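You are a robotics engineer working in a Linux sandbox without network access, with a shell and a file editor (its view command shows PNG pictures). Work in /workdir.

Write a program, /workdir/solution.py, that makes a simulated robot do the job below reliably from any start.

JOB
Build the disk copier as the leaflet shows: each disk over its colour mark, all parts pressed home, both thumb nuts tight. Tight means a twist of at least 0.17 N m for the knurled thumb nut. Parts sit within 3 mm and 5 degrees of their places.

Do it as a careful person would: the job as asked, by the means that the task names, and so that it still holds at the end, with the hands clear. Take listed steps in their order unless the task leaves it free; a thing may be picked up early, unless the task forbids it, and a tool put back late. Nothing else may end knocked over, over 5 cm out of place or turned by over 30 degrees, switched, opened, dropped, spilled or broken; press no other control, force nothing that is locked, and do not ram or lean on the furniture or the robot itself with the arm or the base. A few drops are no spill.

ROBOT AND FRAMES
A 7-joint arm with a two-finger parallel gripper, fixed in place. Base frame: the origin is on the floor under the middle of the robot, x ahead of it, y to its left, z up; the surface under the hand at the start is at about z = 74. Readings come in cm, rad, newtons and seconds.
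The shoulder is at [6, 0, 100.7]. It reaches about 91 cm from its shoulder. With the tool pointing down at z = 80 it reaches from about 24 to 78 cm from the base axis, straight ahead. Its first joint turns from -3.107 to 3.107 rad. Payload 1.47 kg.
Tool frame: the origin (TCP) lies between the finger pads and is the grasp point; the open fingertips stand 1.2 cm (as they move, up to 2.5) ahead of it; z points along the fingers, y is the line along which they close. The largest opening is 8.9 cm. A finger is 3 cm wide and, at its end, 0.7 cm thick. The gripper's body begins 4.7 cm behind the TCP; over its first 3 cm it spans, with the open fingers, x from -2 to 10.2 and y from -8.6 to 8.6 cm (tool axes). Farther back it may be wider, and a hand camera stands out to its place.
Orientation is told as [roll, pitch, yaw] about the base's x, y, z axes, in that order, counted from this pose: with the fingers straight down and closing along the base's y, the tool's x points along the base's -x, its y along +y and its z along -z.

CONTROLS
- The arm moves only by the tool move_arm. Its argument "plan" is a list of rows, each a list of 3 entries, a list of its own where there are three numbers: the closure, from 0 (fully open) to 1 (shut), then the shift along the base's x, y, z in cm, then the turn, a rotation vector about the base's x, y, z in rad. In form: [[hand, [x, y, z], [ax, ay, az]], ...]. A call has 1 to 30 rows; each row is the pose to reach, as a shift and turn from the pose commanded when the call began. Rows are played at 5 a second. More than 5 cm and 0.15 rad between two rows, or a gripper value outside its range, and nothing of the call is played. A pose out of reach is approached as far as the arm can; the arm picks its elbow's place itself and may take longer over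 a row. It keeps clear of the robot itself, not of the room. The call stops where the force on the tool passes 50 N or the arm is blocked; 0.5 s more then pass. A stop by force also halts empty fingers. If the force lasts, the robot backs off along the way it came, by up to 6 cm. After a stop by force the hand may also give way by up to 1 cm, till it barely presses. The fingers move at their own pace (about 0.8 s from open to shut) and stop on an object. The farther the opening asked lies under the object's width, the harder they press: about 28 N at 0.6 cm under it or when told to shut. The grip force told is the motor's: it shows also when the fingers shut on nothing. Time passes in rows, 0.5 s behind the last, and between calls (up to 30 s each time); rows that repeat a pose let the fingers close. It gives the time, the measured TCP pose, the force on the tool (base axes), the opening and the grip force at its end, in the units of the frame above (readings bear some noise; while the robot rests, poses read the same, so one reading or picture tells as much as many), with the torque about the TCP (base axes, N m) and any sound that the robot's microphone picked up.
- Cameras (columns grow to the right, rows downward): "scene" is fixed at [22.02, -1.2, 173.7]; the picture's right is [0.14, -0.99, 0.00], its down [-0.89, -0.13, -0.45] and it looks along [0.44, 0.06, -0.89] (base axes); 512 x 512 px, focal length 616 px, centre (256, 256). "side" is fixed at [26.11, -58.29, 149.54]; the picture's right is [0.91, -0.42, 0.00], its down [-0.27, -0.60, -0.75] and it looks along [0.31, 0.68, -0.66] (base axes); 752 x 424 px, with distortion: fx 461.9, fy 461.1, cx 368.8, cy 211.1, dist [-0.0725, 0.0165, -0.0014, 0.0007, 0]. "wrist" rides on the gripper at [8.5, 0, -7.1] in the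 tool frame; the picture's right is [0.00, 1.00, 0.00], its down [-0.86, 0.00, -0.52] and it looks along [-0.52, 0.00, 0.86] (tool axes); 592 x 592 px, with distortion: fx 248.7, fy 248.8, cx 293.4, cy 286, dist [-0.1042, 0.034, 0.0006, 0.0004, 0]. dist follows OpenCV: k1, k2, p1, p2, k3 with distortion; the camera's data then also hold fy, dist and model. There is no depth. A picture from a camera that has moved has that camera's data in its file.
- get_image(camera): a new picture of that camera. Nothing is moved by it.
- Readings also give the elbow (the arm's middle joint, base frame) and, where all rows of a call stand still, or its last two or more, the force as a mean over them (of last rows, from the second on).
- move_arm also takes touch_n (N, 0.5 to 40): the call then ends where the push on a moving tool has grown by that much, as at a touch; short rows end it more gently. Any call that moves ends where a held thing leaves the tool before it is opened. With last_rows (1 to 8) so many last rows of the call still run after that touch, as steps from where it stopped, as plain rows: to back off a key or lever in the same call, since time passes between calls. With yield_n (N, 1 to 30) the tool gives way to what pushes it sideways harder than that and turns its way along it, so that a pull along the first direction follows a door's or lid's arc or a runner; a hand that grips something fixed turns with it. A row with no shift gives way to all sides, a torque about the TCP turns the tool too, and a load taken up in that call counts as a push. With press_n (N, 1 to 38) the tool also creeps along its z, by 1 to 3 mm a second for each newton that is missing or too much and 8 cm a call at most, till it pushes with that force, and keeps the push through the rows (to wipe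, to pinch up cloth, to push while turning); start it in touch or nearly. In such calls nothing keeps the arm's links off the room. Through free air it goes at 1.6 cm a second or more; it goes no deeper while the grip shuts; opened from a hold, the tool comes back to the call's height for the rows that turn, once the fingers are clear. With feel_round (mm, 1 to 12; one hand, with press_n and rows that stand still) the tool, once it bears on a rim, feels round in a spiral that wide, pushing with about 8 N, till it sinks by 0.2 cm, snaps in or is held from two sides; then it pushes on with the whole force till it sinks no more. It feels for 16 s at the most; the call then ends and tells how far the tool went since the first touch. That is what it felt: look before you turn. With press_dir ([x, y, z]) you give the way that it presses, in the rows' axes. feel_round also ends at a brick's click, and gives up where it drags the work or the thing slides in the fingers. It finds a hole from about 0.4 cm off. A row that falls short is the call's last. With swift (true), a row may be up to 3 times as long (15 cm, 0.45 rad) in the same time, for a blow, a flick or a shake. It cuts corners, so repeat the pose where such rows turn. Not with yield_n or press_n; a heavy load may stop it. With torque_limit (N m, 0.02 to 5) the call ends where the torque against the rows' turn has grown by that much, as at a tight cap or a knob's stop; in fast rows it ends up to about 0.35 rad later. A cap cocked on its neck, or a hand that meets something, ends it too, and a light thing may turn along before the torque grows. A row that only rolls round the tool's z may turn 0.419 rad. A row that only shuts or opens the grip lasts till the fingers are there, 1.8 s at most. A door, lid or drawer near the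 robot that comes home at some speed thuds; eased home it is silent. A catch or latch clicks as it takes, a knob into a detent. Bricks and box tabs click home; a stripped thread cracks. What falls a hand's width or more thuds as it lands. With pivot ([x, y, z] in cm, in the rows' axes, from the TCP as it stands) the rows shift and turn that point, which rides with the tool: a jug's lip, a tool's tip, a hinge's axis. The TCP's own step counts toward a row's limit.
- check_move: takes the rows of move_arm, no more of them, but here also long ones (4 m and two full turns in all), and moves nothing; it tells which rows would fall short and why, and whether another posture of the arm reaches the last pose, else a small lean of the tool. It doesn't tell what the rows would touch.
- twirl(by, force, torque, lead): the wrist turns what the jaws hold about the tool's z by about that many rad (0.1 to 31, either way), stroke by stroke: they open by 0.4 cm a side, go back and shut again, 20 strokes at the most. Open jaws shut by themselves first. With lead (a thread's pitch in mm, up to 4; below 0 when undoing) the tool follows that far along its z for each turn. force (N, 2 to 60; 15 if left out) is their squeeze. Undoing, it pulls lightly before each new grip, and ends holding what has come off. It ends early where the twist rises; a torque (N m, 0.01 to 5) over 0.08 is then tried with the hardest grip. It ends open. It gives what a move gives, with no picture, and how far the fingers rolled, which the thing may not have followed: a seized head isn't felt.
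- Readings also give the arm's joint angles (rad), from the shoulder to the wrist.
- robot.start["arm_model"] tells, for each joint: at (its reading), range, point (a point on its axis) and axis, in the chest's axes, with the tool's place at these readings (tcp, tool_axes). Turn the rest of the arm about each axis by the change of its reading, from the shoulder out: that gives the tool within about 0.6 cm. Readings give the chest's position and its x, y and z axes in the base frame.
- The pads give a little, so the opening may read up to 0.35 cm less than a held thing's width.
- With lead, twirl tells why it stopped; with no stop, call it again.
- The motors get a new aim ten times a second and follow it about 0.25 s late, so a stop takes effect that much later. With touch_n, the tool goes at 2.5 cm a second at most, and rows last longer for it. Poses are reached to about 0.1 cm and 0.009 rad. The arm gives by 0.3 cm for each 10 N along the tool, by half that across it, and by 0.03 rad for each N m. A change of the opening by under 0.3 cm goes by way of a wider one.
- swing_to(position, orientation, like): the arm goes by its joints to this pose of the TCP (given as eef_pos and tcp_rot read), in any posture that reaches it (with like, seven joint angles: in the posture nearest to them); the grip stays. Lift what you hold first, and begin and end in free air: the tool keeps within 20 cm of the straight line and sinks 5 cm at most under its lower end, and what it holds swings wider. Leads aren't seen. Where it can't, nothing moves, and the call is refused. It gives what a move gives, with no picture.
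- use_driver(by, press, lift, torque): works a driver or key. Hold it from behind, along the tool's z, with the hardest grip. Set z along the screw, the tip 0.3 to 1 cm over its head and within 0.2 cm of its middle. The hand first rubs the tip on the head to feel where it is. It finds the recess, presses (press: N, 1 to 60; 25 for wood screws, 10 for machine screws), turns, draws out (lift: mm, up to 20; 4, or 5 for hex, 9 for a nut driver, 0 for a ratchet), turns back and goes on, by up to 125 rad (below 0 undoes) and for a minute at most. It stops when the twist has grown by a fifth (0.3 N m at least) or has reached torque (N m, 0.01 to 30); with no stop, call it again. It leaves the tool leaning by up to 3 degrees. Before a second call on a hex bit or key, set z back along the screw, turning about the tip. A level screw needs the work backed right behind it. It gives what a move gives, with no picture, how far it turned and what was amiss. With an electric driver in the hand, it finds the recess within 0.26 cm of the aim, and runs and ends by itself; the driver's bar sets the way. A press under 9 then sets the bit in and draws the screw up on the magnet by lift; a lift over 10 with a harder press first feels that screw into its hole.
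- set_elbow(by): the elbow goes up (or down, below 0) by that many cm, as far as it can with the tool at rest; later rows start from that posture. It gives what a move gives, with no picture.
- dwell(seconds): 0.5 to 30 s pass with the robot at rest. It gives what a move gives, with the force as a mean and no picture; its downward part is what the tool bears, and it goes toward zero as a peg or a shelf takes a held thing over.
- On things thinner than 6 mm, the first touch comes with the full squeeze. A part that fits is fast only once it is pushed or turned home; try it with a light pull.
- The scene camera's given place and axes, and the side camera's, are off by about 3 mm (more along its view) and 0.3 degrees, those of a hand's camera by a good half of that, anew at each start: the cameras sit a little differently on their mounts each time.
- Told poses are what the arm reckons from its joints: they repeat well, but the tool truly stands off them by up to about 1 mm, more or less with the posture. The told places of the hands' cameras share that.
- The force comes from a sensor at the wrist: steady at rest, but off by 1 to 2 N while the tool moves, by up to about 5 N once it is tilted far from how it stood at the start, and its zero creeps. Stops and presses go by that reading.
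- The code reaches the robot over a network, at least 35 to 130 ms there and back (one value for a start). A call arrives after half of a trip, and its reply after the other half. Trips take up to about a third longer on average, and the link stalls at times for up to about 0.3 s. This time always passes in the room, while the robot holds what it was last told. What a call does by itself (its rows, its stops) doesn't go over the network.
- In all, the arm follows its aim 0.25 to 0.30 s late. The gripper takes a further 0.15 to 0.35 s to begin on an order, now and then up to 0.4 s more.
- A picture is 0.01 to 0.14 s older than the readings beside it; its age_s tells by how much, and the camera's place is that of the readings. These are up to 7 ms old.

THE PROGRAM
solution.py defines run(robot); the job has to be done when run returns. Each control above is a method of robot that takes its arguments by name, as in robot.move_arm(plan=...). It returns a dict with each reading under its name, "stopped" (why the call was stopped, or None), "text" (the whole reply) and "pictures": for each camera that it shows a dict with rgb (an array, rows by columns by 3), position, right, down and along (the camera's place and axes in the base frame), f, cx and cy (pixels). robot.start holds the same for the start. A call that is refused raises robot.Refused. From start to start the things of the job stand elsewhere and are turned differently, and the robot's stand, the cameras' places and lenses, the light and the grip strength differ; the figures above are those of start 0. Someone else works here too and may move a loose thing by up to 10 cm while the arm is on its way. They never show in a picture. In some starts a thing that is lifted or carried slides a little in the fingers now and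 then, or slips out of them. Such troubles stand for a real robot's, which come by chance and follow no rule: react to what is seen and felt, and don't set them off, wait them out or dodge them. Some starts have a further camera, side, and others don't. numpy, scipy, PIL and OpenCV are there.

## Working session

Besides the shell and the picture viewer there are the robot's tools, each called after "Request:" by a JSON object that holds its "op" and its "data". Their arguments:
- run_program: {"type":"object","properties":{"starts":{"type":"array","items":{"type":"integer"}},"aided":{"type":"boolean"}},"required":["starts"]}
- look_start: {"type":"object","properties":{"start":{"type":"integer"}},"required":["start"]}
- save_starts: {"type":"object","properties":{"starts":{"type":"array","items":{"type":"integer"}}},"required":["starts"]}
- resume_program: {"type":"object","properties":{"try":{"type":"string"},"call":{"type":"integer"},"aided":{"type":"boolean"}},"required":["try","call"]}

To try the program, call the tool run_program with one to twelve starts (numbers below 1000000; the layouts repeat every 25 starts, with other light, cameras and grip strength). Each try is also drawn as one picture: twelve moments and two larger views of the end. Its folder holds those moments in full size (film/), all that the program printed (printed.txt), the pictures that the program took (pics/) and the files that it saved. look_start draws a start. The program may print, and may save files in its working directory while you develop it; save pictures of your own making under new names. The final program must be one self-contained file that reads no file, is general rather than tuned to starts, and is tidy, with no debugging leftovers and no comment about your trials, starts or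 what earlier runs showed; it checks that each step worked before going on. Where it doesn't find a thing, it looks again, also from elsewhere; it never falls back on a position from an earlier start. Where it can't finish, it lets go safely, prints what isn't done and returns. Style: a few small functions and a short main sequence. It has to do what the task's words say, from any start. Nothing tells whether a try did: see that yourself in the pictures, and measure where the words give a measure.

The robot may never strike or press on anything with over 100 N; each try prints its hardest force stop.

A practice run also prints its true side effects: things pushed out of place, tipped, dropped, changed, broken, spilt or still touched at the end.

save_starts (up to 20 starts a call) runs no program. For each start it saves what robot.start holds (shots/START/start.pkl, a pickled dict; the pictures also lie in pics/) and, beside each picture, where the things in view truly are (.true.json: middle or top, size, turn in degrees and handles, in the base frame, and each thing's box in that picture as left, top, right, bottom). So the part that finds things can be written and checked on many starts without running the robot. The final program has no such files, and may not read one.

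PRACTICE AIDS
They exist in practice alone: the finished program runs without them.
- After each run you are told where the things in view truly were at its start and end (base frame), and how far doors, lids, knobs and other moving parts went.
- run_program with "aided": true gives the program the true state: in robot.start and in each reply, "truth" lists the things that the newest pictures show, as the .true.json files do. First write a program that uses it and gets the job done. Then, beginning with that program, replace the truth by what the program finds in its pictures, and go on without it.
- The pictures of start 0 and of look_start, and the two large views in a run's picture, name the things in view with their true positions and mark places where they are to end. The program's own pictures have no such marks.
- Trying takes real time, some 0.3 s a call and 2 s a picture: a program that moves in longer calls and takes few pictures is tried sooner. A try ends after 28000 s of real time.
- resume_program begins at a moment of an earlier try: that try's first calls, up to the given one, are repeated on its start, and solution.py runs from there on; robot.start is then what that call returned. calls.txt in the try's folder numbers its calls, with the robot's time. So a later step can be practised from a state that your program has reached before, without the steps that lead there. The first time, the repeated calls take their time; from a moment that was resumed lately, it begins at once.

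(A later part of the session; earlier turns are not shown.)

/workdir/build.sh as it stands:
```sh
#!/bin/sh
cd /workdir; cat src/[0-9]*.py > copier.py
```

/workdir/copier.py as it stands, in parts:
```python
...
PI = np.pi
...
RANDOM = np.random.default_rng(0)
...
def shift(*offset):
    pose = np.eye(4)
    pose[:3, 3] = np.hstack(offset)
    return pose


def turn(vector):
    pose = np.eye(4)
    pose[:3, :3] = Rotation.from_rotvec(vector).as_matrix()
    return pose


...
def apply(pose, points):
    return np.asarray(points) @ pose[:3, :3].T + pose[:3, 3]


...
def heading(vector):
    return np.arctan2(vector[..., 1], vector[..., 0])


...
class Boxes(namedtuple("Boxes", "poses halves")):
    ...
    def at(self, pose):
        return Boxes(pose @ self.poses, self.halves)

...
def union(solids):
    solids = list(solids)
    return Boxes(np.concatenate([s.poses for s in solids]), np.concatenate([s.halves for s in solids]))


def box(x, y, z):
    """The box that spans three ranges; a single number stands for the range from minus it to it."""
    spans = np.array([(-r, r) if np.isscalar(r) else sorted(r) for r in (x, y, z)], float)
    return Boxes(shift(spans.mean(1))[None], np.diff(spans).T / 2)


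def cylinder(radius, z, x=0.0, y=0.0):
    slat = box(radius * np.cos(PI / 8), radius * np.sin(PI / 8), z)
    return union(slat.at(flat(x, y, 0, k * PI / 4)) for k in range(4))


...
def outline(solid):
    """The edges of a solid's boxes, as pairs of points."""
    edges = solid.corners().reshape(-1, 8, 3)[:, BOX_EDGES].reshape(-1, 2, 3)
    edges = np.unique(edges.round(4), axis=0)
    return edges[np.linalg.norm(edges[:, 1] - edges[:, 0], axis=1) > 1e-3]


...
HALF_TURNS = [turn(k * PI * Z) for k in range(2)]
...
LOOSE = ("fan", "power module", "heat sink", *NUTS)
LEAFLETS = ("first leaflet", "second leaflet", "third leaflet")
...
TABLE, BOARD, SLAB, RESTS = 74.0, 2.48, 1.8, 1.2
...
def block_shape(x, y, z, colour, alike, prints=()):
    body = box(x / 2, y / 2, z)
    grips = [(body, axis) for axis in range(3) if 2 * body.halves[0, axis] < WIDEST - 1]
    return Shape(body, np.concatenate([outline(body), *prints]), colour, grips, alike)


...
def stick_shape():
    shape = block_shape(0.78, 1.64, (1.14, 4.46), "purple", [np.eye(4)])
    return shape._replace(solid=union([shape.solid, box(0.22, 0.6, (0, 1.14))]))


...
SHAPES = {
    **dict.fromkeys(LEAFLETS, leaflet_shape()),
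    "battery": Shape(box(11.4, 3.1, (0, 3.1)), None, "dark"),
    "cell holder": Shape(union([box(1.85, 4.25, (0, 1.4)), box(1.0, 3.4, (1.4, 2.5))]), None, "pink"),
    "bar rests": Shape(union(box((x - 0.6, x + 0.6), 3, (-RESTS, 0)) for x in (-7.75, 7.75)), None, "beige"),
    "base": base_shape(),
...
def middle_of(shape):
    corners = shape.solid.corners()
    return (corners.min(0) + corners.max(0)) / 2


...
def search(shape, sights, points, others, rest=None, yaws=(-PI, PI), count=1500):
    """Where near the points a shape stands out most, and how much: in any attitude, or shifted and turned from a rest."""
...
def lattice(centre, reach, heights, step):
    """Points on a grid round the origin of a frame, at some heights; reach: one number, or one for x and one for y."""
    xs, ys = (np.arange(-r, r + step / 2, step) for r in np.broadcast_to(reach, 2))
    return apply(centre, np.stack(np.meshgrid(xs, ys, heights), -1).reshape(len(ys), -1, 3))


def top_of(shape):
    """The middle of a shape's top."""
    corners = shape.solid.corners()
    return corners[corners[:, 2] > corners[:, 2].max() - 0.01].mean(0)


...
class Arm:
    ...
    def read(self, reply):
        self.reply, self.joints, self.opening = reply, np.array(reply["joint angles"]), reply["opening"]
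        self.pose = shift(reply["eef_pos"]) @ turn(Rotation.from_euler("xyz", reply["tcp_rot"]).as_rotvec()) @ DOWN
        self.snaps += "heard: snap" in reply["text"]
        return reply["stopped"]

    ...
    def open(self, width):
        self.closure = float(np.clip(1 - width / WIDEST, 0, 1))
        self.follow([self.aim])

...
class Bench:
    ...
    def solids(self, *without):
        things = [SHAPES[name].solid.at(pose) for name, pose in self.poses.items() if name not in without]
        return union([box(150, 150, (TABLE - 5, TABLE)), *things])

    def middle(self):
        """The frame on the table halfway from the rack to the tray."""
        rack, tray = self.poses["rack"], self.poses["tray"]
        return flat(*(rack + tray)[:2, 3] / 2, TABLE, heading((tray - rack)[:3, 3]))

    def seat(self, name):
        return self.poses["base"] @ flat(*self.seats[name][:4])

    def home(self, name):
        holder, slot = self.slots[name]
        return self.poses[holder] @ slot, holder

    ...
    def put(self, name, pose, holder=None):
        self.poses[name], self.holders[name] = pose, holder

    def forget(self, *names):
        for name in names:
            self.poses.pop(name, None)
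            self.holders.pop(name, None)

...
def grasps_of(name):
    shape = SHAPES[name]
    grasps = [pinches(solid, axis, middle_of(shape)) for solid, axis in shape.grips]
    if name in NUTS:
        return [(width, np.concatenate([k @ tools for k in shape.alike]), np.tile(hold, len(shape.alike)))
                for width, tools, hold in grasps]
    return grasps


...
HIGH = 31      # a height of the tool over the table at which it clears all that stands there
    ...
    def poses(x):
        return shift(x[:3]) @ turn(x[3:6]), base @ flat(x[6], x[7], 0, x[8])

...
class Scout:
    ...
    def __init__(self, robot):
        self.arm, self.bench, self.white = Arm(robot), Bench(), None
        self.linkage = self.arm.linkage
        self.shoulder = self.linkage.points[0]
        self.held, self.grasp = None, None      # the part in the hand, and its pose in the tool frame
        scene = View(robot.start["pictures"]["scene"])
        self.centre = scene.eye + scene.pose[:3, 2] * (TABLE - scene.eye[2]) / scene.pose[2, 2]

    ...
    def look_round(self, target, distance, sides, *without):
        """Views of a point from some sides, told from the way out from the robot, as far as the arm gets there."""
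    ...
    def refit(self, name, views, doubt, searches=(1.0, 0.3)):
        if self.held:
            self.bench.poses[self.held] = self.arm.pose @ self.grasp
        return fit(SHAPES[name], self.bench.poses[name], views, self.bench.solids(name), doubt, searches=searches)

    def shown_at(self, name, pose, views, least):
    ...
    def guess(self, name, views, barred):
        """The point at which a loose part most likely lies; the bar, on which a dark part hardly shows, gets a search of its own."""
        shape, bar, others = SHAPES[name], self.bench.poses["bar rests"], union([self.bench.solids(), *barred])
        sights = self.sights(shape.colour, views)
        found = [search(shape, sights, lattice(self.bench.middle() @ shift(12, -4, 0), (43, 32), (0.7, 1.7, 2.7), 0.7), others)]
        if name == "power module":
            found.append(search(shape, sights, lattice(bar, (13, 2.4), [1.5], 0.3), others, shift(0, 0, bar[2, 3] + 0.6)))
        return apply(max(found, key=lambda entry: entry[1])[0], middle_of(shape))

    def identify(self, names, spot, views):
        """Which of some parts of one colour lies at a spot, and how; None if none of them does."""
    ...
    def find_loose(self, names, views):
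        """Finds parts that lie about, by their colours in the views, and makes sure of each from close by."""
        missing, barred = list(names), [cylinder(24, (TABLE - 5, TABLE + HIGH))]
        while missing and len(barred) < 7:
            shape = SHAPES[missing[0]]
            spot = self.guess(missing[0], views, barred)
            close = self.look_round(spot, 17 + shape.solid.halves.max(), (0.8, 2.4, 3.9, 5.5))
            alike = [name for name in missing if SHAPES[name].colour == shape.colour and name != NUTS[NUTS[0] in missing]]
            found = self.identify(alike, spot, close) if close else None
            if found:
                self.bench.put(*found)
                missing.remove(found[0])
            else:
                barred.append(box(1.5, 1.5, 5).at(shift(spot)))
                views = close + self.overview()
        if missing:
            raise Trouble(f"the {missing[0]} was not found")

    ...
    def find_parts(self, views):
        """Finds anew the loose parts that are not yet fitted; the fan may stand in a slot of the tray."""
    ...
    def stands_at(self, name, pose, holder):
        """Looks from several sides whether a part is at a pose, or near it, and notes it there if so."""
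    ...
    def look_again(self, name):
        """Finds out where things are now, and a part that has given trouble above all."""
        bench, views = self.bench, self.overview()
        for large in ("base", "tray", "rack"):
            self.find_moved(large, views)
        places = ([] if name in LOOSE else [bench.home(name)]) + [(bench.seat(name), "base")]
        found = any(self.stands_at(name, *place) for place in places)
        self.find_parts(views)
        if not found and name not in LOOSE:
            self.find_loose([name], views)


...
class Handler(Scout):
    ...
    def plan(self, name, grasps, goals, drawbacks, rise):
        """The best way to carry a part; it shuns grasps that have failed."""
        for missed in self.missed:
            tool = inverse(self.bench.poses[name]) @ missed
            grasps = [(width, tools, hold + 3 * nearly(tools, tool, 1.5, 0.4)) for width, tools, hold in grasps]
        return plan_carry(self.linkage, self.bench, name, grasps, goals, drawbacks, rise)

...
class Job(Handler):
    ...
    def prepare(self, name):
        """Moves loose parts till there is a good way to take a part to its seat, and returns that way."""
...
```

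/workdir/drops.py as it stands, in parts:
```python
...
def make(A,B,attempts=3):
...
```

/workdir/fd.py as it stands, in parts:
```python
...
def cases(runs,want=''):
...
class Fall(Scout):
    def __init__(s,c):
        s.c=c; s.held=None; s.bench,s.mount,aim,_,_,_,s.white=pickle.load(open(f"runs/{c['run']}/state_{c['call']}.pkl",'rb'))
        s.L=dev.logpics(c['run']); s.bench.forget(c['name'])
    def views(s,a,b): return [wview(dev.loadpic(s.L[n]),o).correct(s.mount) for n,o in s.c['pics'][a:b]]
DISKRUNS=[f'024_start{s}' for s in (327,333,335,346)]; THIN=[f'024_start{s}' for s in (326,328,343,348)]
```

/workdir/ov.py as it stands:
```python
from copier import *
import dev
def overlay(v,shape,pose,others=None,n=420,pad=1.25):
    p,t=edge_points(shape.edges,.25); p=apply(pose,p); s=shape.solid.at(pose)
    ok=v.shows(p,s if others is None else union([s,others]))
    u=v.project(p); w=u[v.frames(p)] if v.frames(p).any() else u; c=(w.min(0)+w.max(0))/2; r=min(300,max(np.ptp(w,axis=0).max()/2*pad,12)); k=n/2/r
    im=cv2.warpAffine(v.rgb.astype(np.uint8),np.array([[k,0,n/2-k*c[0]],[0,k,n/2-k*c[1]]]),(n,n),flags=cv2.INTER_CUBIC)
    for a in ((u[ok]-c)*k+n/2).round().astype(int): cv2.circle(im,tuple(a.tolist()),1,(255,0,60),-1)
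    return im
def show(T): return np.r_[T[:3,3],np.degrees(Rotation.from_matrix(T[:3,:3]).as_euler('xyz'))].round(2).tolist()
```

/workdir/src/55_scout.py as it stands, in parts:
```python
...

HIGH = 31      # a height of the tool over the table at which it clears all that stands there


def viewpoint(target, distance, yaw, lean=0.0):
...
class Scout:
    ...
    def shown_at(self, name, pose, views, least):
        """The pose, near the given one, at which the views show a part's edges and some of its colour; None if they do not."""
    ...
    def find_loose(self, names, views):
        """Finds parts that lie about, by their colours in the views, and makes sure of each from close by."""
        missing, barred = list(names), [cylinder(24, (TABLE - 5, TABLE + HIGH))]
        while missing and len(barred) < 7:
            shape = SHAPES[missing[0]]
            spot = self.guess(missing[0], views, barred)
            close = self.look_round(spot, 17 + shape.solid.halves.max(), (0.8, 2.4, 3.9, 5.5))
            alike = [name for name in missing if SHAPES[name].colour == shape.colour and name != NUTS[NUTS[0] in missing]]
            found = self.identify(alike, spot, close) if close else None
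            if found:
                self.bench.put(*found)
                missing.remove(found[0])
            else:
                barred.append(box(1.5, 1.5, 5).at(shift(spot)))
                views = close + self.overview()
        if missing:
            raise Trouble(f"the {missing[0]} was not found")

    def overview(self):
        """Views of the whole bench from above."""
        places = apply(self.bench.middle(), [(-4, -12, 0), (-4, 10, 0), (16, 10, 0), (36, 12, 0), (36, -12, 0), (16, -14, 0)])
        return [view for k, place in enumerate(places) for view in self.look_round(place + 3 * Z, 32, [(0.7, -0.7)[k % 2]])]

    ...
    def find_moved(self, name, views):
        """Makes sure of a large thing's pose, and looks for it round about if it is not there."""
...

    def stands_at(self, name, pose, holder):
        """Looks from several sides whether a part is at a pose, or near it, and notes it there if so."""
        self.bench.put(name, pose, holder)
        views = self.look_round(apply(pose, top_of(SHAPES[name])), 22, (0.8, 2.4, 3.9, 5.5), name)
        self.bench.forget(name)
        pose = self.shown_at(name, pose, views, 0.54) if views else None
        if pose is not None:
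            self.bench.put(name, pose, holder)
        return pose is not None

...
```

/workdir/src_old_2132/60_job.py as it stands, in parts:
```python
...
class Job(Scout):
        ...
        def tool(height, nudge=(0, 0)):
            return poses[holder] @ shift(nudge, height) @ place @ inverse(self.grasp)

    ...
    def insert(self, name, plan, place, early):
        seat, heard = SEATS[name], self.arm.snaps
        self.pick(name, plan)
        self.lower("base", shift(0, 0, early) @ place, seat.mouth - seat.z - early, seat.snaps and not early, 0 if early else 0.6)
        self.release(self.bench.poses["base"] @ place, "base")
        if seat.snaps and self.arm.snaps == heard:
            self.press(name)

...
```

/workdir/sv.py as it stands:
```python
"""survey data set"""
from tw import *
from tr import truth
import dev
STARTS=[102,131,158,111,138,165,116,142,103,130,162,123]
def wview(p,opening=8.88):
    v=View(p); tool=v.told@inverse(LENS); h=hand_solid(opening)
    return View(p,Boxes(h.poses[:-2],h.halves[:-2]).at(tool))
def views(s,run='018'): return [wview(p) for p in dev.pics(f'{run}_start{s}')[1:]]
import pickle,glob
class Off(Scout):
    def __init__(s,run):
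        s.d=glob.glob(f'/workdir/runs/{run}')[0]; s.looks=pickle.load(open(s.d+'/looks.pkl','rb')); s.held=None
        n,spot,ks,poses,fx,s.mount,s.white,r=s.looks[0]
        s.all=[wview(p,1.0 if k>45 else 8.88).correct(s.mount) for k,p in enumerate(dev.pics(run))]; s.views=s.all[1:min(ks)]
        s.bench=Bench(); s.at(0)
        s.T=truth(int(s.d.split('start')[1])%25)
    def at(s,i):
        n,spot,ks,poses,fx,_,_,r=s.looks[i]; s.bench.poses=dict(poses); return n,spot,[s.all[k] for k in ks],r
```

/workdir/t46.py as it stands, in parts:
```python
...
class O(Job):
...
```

```bash
cd /workdir && python3 - <<'E'
def sub(p,a,b):
    s=open(p).read(); assert s.count(a)==1,(p,a,s.count(a)); open(p,'w').write(s.replace(a,b))
sub('src/20_parts.py','''    shape = block_shape(0.78, 1.64, (1.14, 4.46), "purple", [np.eye(4)])
    return shape._replace(solid=union([shape.solid, box(0.22, 0.6, (0, 1.14))]))''','''    plug = box(0.22, 0.6, (0, 1.14))
    shape = block_shape(0.78, 1.64, (1.14, 4.46), "purple", HALF_TURNS, [outline(plug)])
    return shape._replace(solid=union([shape.solid, plug]))''')
sub('src/55_scout.py','''        self.held, self.grasp = None, None      # the part in the hand, and its pose in the tool frame
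''','''        self.held, self.grasp = None, None      # the part in the hand, and its pose in the tool frame
        self.lost = None      # the last known pose of a part that has gone missing
''')
sub('src/55_scout.py','''            shape = SHAPES[name]
            if name in LEAFLETS:
                points, yaws = lattice(middle, 75, [13], 1.5), heading(middle[:3, 0]) + np.array([-0.3, 0.3])
            else:
                points, yaws = lattice(middle @ shift(50, 0, 0), 22, [1.5], 0.7), (-PI, PI)
''','''            shape, yaws = SHAPES[name], heading(middle[:3, 0]) + np.array([-1, 1]) * (PI if name == "cell holder" else 0.3)
            points = lattice(middle, 75, [13], 1.5) if name in LEAFLETS else lattice(middle @ shift(50, 0, 0), 22, [1.5], 0.7)
''')
sub('src/55_scout.py','''        """The point at which a loose part most likely lies; the bar, on which a dark part hardly shows, gets a search of its own."""
        shape, bar, others = SHAPES[name], self.bench.poses["bar rests"], union([self.bench.solids(), *barred])
        sights = self.sights(shape.colour, views)
        found = [search(shape, sights, lattice(self.bench.middle() @ shift(12, -4, 0), (43, 32), (0.7, 1.7, 2.7), 0.7), others)]
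        if name == "power module":
''','''        """The point at which a part most likely lies: anywhere on the bench, or ever farther round where it was lost."""
        shape, bar, others = SHAPES[name], self.bench.poses["bar rests"], union([self.bench.solids(), *barred])
        sights = self.sights(shape.colour, views)
        if name in LOOSE:
            points = lattice(self.bench.middle() @ shift(12, -4, 0), (43, 32), (0.7, 1.7, 2.7), 0.7)
        else:
            points = lattice(shift(self.lost[:2, 3], TABLE), 5 + 7 * len(barred), (0.7, 2.3, 4.5, 7), 0.7)
        found = [search(shape, sights, points, others)]
        if name == "power module":      # it hardly shows on the dark bar
''')
sub('src/55_scout.py','''            close = self.look_round(spot, 17 + shape.solid.halves.max(), (0.8, 2.4, 3.9, 5.5))''','''            close = self.look_round(spot, min(15.5 + 2.2 * shape.solid.halves.max(), 29), (0.8, 2.4, 3.9, 5.5))''')
sub('src/55_scout.py','''        places = ([] if name in LOOSE else [bench.home(name)]) + [(bench.seat(name), "base")]
        found = any(self.stands_at(name, *place) for place in places)
        self.find_parts(views)
        if not found and name not in LOOSE:
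            self.find_loose([name], views)
''','''        self.lost = bench.poses.get(name, self.lost)
        bench.forget(name)
        places = ([] if name in LOOSE else [bench.home(name)]) + [(bench.seat(name), "base")]
        found = any(self.stands_at(name, pose, holder) for pose, holder in places
                    if np.linalg.norm((pose - self.lost)[:2, 3]) < 12)
        if not found and name not in LOOSE:
            self.find_loose([name], views)
        self.find_parts(views)
''')
sub('src/60_job.py','''        if self.held:
            self.bench.forget(self.held)
''','''        if self.held:
            self.lost = arm.pose @ self.grasp
            self.bench.forget(self.held)
''')
E
./build.sh
cat > t57.py <<'E'
from fd import *
import copier,sys,time
C=cases(DISKRUNS,'disk')+cases(THIN,'stick')
for i in [1,3,4,5,6,7,8,10,11,12,14,15,16,17,18,19,20,21,22,23,24,25,26,27][int(sys.argv[1])::2]:
    c=C[i]; f=Fall(c); V=f.views(0,6); n=c['name']; sh=SHAPES[n]; t=time.process_time()
    f.lost=f.bench.home(n)[0]; barred=[cylinder(24, (TABLE - 5, TABLE + HIGH))]; res=[]
    T=c['T'][0] if c['T'] else {5:np.r_[65,13,76.3],11:np.r_[68.5,31.5,77],17:np.r_[70.5,26.2,80.7],23:np.r_[66.2,25.4,81.5]}[i]
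    for k in range(4):
        spot=f.guess(n,V,barred); d=np.linalg.norm(spot-T); res.append(round(float(d),1)); barred.append(box(1.5,1.5,5).at(shift(spot)))
        if d<3: break
    print(i,n,res,spot.round(1),round(time.process_time()-t),flush=True)
    if 'stick' in n:
        V=f.views(len(c['pics'])-4,99); r=f.identify([n],T+RANDOM.normal(size=3)*.3,V); print('   ',r and (show(r[1]),(apply(r[1],middle_of(sh))-T).round(2)))
E
(python3 t57.py 0 > /tmp/a.txt &  python3 t57.py 1 > /tmp/b.txt; wait); cat /tmp/a.txt /tmp/b.txt
```

```text
1 orange disk [3.6, 4.7, 7.0, 5.7] [64.9 18.1 82. ] 8
4 blue disk [4.4, 5.5, 7.0, 4.7] [67.4  9.5 81.9] 8
6 red disk [12.0, 18.7, 25.1, 32.2] [83.1 57.1 76.1] 7
8 yellow disk [4.1, 20.9, 2.2] [73.6 22.3 81.9] 5
11 white disk [7.9, 9.6, 17.9, 10.6] [64.  40.9 75.6] 8
14 yellow disk [1.2] [70.7 11.7 76.7] 3
16 blue disk [1.4] [59.2 18.3 80.6] 3
18 red disk [2.7] [66.7 21.  82.7] 2
20 yellow disk [2.8] [59.6 16.9 82. ] 2
22 blue disk [1.7] [67.4 20.1 82.1] 2
24 boot stick [1.0] [ 44.7 -23.3  74.6] 2
    ([47.39, -21.49, 74.41, -95.39, -86.0, 129.61], array([ 0.04,  0.06, -0.01]))
26 boot stick [0.1] [ 54.5 -15.5  74.5] 3
    ([56.76, -14.91, 74.4, 90.64, 86.1, -74.05], array([ 0.11, -0.01, -0.  ]))
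3 green disk [2.9] [62.7 12.3 81.5] 2
5 white disk [17.7, 16.3, 28.2, 38.0] [ 42.8 -17.6  80.6] 7
7 orange disk [3.0, 15.4, 9.4, 34.2] [79.8 65.  75.8] 8
10 blue disk [0.9] [76.6 25.9 76.4] 2
12 red disk [2.4] [63.4 22.2 79.5] 2
15 green disk [12.7, 5.3, 23.4, 38.1] [38.1 43.  78.7] 7
17 white disk [1.1] [70.2 26.3 81.8] 2
19 orange disk [2.2] [75.9 30.4 79.9] 2
21 green disk [6.3, 10.6, 0.7] [69.9  7.2 76.9] 6
23 white disk [10.6, 0.7] [66.6 26.  81.4] 5
25 boot stick [0.2] [ 54.4 -21.7  76.4] 2
    ([52.19, -20.81, 76.18, 11.87, -90.0, 143.46], array([-0.08,  0.06, -0.02]))
27 boot stick [32.2, 0.9] [ 32.1 -24.2  74.9] 5
    ([31.63, -27.29, 74.4, 70.63, -90.0, -167.98], array([-0.09, -0.08, -0.  ]))
```

```bash
cd /workdir && python3 - <<'E'
def sub(p,a,b):
    s=open(p).read(); assert s.count(a)==1,(p,a,s.count(a)); open(p,'w').write(s.replace(a,b))
p='src/55_scout.py'; s=open(p).read()
a=s.index('    def stands_at(')
s=s[:a]+'''    def look_for(self, name, pose, holder):
        """Looks from several sides whether a part is at a pose, or near it, and notes it there if so; returns the views."""
        self.bench.put(name, pose, holder)
        views = self.look_round(apply(pose, top_of(SHAPES[name])), 22, ALL_ROUND, name)
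        self.bench.forget(name)
        pose = self.shown_at(name, pose, views, 0.54) if views else None
        if pose is not None:
            self.bench.put(name, pose, holder)
        return views

    def look_again(self, name):
        """Finds out where things are now, and a part that has given trouble above all."""
        bench, views = self.bench, self.overview()
        for large in ("base", "tray", "rack"):
            self.find_moved(large, views)
        self.lost = bench.poses.get(name, self.lost)
        bench.forget(name)
        for pose, holder in ([] if name in LOOSE else [bench.home(name)]) + [(bench.seat(name), "base")]:
            if name not in bench.poses and np.linalg.norm((pose - self.lost)[:2, 3]) < 15:
                views = views + self.look_for(name, pose, holder)
        if name not in bench.poses and name not in LOOSE:
            self.find_loose([name], views)
        self.find_parts(views)


'''
open(p,'w').write(s)
sub(p,'29), (0.8, 2.4, 3.9, 5.5))','29), ALL_ROUND)')
sub(p,'''at which it clears all that stands there
''','''at which it clears all that stands there
ALL_ROUND = (0.8, 2.4, 3.9, 5.5)
''')
sub(p,'views = close + self.overview()\n','views = close + (self.overview() if missing[0] in LOOSE else views)\n')
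E
./build.sh; sed -i 's/V=f.views(0,6)/V=f.views(0,10)/' t57.py; (python3 t57.py 0 > /tmp/a.txt &  python3 t57.py 1 > /tmp/b.txt; wait); cat /tmp/a.txt /tmp/b.txt | grep disk
```

```text
1 orange disk [1.7] [61.  17.3 80.6] 3
4 blue disk [1.5] [63.6  8.2 80.8] 3
6 red disk [0.5] [71.7 27.3 81.8] 4
8 yellow disk [1.2] [72.2 21.8 81.8] 4
11 white disk [7.5, 10.4, 22.6, 14.6] [83.1 30.9 75.8] 16
14 yellow disk [1.0] [70.9 11.7 76.3] 5
16 blue disk [0.7] [59.5 18.7 79.9] 4
18 red disk [0.7] [68.2 22.2 81.6] 5
20 yellow disk [0.9] [59.7 17.2 79.7] 5
22 blue disk [1.9] [67.4 19.4 82.6] 4
3 green disk [0.9] [65.2 13.3 79.6] 4
5 white disk [4.3, 18.6, 28.6, 23.2] [43.5  5.6 80.9] 15
7 orange disk [0.8] [69.7 32.7 82.3] 4
10 blue disk [0.9] [76.4 26.6 76.8] 4
12 red disk [1.2] [65.6 21.4 80.5] 4
15 green disk [0.5] [71.4 24.9 81.6] 4
17 white disk [0.9] [70.3 26.4 81.5] 4
19 orange disk [1.7] [74.2 29.  80.5] 5
21 green disk [6.7, 3.3, 12.9, 3.9] [69.7  7.9 80.1] 19
23 white disk [0.6] [65.9 25.3 82. ] 4
```

```bash
cd /workdir && cat > t58.py <<'E'
from t46 import *
import fd
C=fd.cases(fd.DISKRUNS,'disk')+fd.cases(fd.THIN,'stick')
P={4:[69.52, 7.66, 79.3, 90.0, -0.32, -94.1],6:[71.72, 26.24, 75.85, 1.31, -11.06, -88.15],8:[70.82, 21.46, 75.09, -12.44, -0.07, -90.18],10:[71.38, 27.15, 77.07, 173.86, -79.77, -0.4],
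11:[68.33, 37.29, 76.7, 80.42, -81.09, -89.06],14:[71.84, 16.47, 76.11, 0.67, 89.11, -97.63],17:[71.44, 26.22, 75.06, 10.13, -2.3, -90.21],18:[68.37, 21.62, 75.18, 0.39, -8.05, -88.58],19:[69.2, 28.85, 80.9, -111.22, -0.2, -88.62],
21:[65.46, 10.57, 76.3, -91.6, 89.0, -127.96],22:[68.64, 19.27, 75.1, 11.91, -0.15, -88.27],24:[47.39, -21.49, 74.41, -95.39, -86.0, 129.61],26:[56.76, -14.91, 74.4, 90.64, 86.1, -74.05]}
for i in list(P)[int(sys.argv[1])::2]:
    c=C[i]; n=c['name']; p=P[i]; o=O(c['run'],f"runs/{c['run']}/state_{c['call']}.pkl")
    o.bench.put(n,shift(p[:3])@turn(Rotation.from_euler('xyz',np.radians(p[3:])).as_rotvec())); t=time.time()
    print(i,n,p)
    try: plan,_,e=o.prepare(n); print('    seat',round(plan.cost,1),plan.width,show(plan.tool@DOWN),round(time.time()-t),flush=True)
    except Trouble as t: print('    ',t)
E
(python3 t58.py 0 > /tmp/a.txt &  python3 t58.py 1 > /tmp/b.txt; wait); cat /tmp/a.txt /tmp/b.txt
```

```text
4 blue disk [69.52, 7.66, 79.3, 90.0, -0.32, -94.1]
       blue disk 9.1 [0.0, 1.78, 8.64, 0.0, -67.5, -90.0] -> [59.87, -15.4, 74.0, 0.0, 0.0, 135.0] None
    seat 2.3 7.0 [1.1, 0.0, 9.3, 0.0, 0.0, 0.0] 8
8 yellow disk [70.82, 21.46, 75.09, -12.44, -0.07, -90.18]
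       yellow disk 5.5 [0.85, 0.0, 5.97, -0.0, -30.0, 180.0] -> [71.39, 21.5, 74.4, 0.05, 0.08, -90.18] rack
    seat 2.3 7.0 [1.1, 0.0, 9.3, 0.0, 0.0, 0.0] 8
11 white disk [68.33, 37.29, 76.7, 80.42, -81.09, -89.06]
       white disk 11.5 [2.11, 0.0, 9.56, -0.0, -37.5, 180.0] -> [71.24, 31.11, 74.42, 0.08, 0.12, -90.15] rack
    seat 3.0 0.94 [-0.0, -0.06, 10.03, 0.0, -7.5, 90.0] 6
17 white disk [71.44, 26.22, 75.06, 10.13, -2.3, -90.21]
    seat 2.8 7.0 [0.8, 0.0, 9.3, 0.0, 0.0, -180.0] 2
19 orange disk [69.2, 28.85, 80.9, -111.22, -0.2, -88.62]
       orange disk 5.4 [-0.0, -2.66, 3.91, -180.0, -60.0, -90.0] -> [66.1, -18.15, 79.3, -90.0, 0.0, 135.0] None
       orange disk 9.5 [-0.0, 0.17, 12.23, 0.0, -30.0, 90.0] -> [68.03, 28.82, 74.41, 0.03, 0.02, -88.54] rack
    seat 6.4 7.0 [-0.0, 0.0, 10.9, 0.0, 0.0, -180.0] 14
22 blue disk [68.64, 19.27, 75.1, 11.91, -0.15, -88.27]
    seat 2.7 7.0 [-0.0, 0.0, 9.3, 0.0, 0.0, -180.0] 1
26 boot stick [56.76, -14.91, 74.4, 90.64, 86.1, -74.05]
       left nut 5.3 [0.0, 0.5, 2.95, 0.0, 0.0, 90.0] -> [59.27, -27.65, 75.8, 0.0, 0.0, 0.0] None
     the fingers cannot get at the boot stick
6 red disk [71.72, 26.24, 75.85, 1.31, -11.06, -88.15]
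    seat 5.7 7.0 [1.69, 0.0, 9.36, 0.0, 15.0, 0.0] 2
10 blue disk [71.38, 27.15, 77.07, 173.86, -79.77, -0.4]
     the fingers cannot get at the blue disk
14 yellow disk [71.84, 16.47, 76.11, 0.67, 89.11, -97.63]
       yellow disk 6.7 [-1.31, 0.0, 3.48, 0.0, -52.5, 0.0] -> [51.2, -27.34, 75.79, 0.0, 0.0, 45.0] None
    seat 2.1 7.0 [0.8, 0.0, 9.3, 0.0, 0.0, -180.0] 8
18 red disk [68.37, 21.62, 75.18, 0.39, -8.05, -88.58]
    seat 3.0 7.0 [1.1, 0.0, 9.3, 0.0, 0.0, -180.0] 1
21 green disk [65.46, 10.57, 76.3, -91.6, 89.0, -127.96]
       green disk 11.0 [-2.06, 0.0, 3.04, 0.0, 67.5, -180.0] -> [55.87, -28.01, 75.81, 0.0, 0.0, 45.0] None
    seat 2.1 7.0 [0.8, 0.0, 9.3, 0.0, 0.0, -180.0] 8
24 boot stick [47.39, -21.49, 74.41, -95.39, -86.0, 129.61]
       boot stick 12.6 [2.25, 0.0, 5.36, -0.0, -22.5, 180.0] -> [52.8, -24.59, 75.0, -0.03, -0.01, -89.93] tray
    seat 3.7 1.64 [1.01, 0.0, 4.65, -0.0, -15.0, 180.0] 4
```

```bash
cd /workdir && cat > solution.py <<'E'
import sys; sys.path.insert(0,'/workdir')
import drops; from drops import *
drops.SEED=7
run=make(([],['power module','heat sink','boot stick','top bar','left nut','right nut']),(['back wall','front wall'],[c+' disk' for c in DISK_COLOURS]),2)
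E
```

```text
(no output)
```

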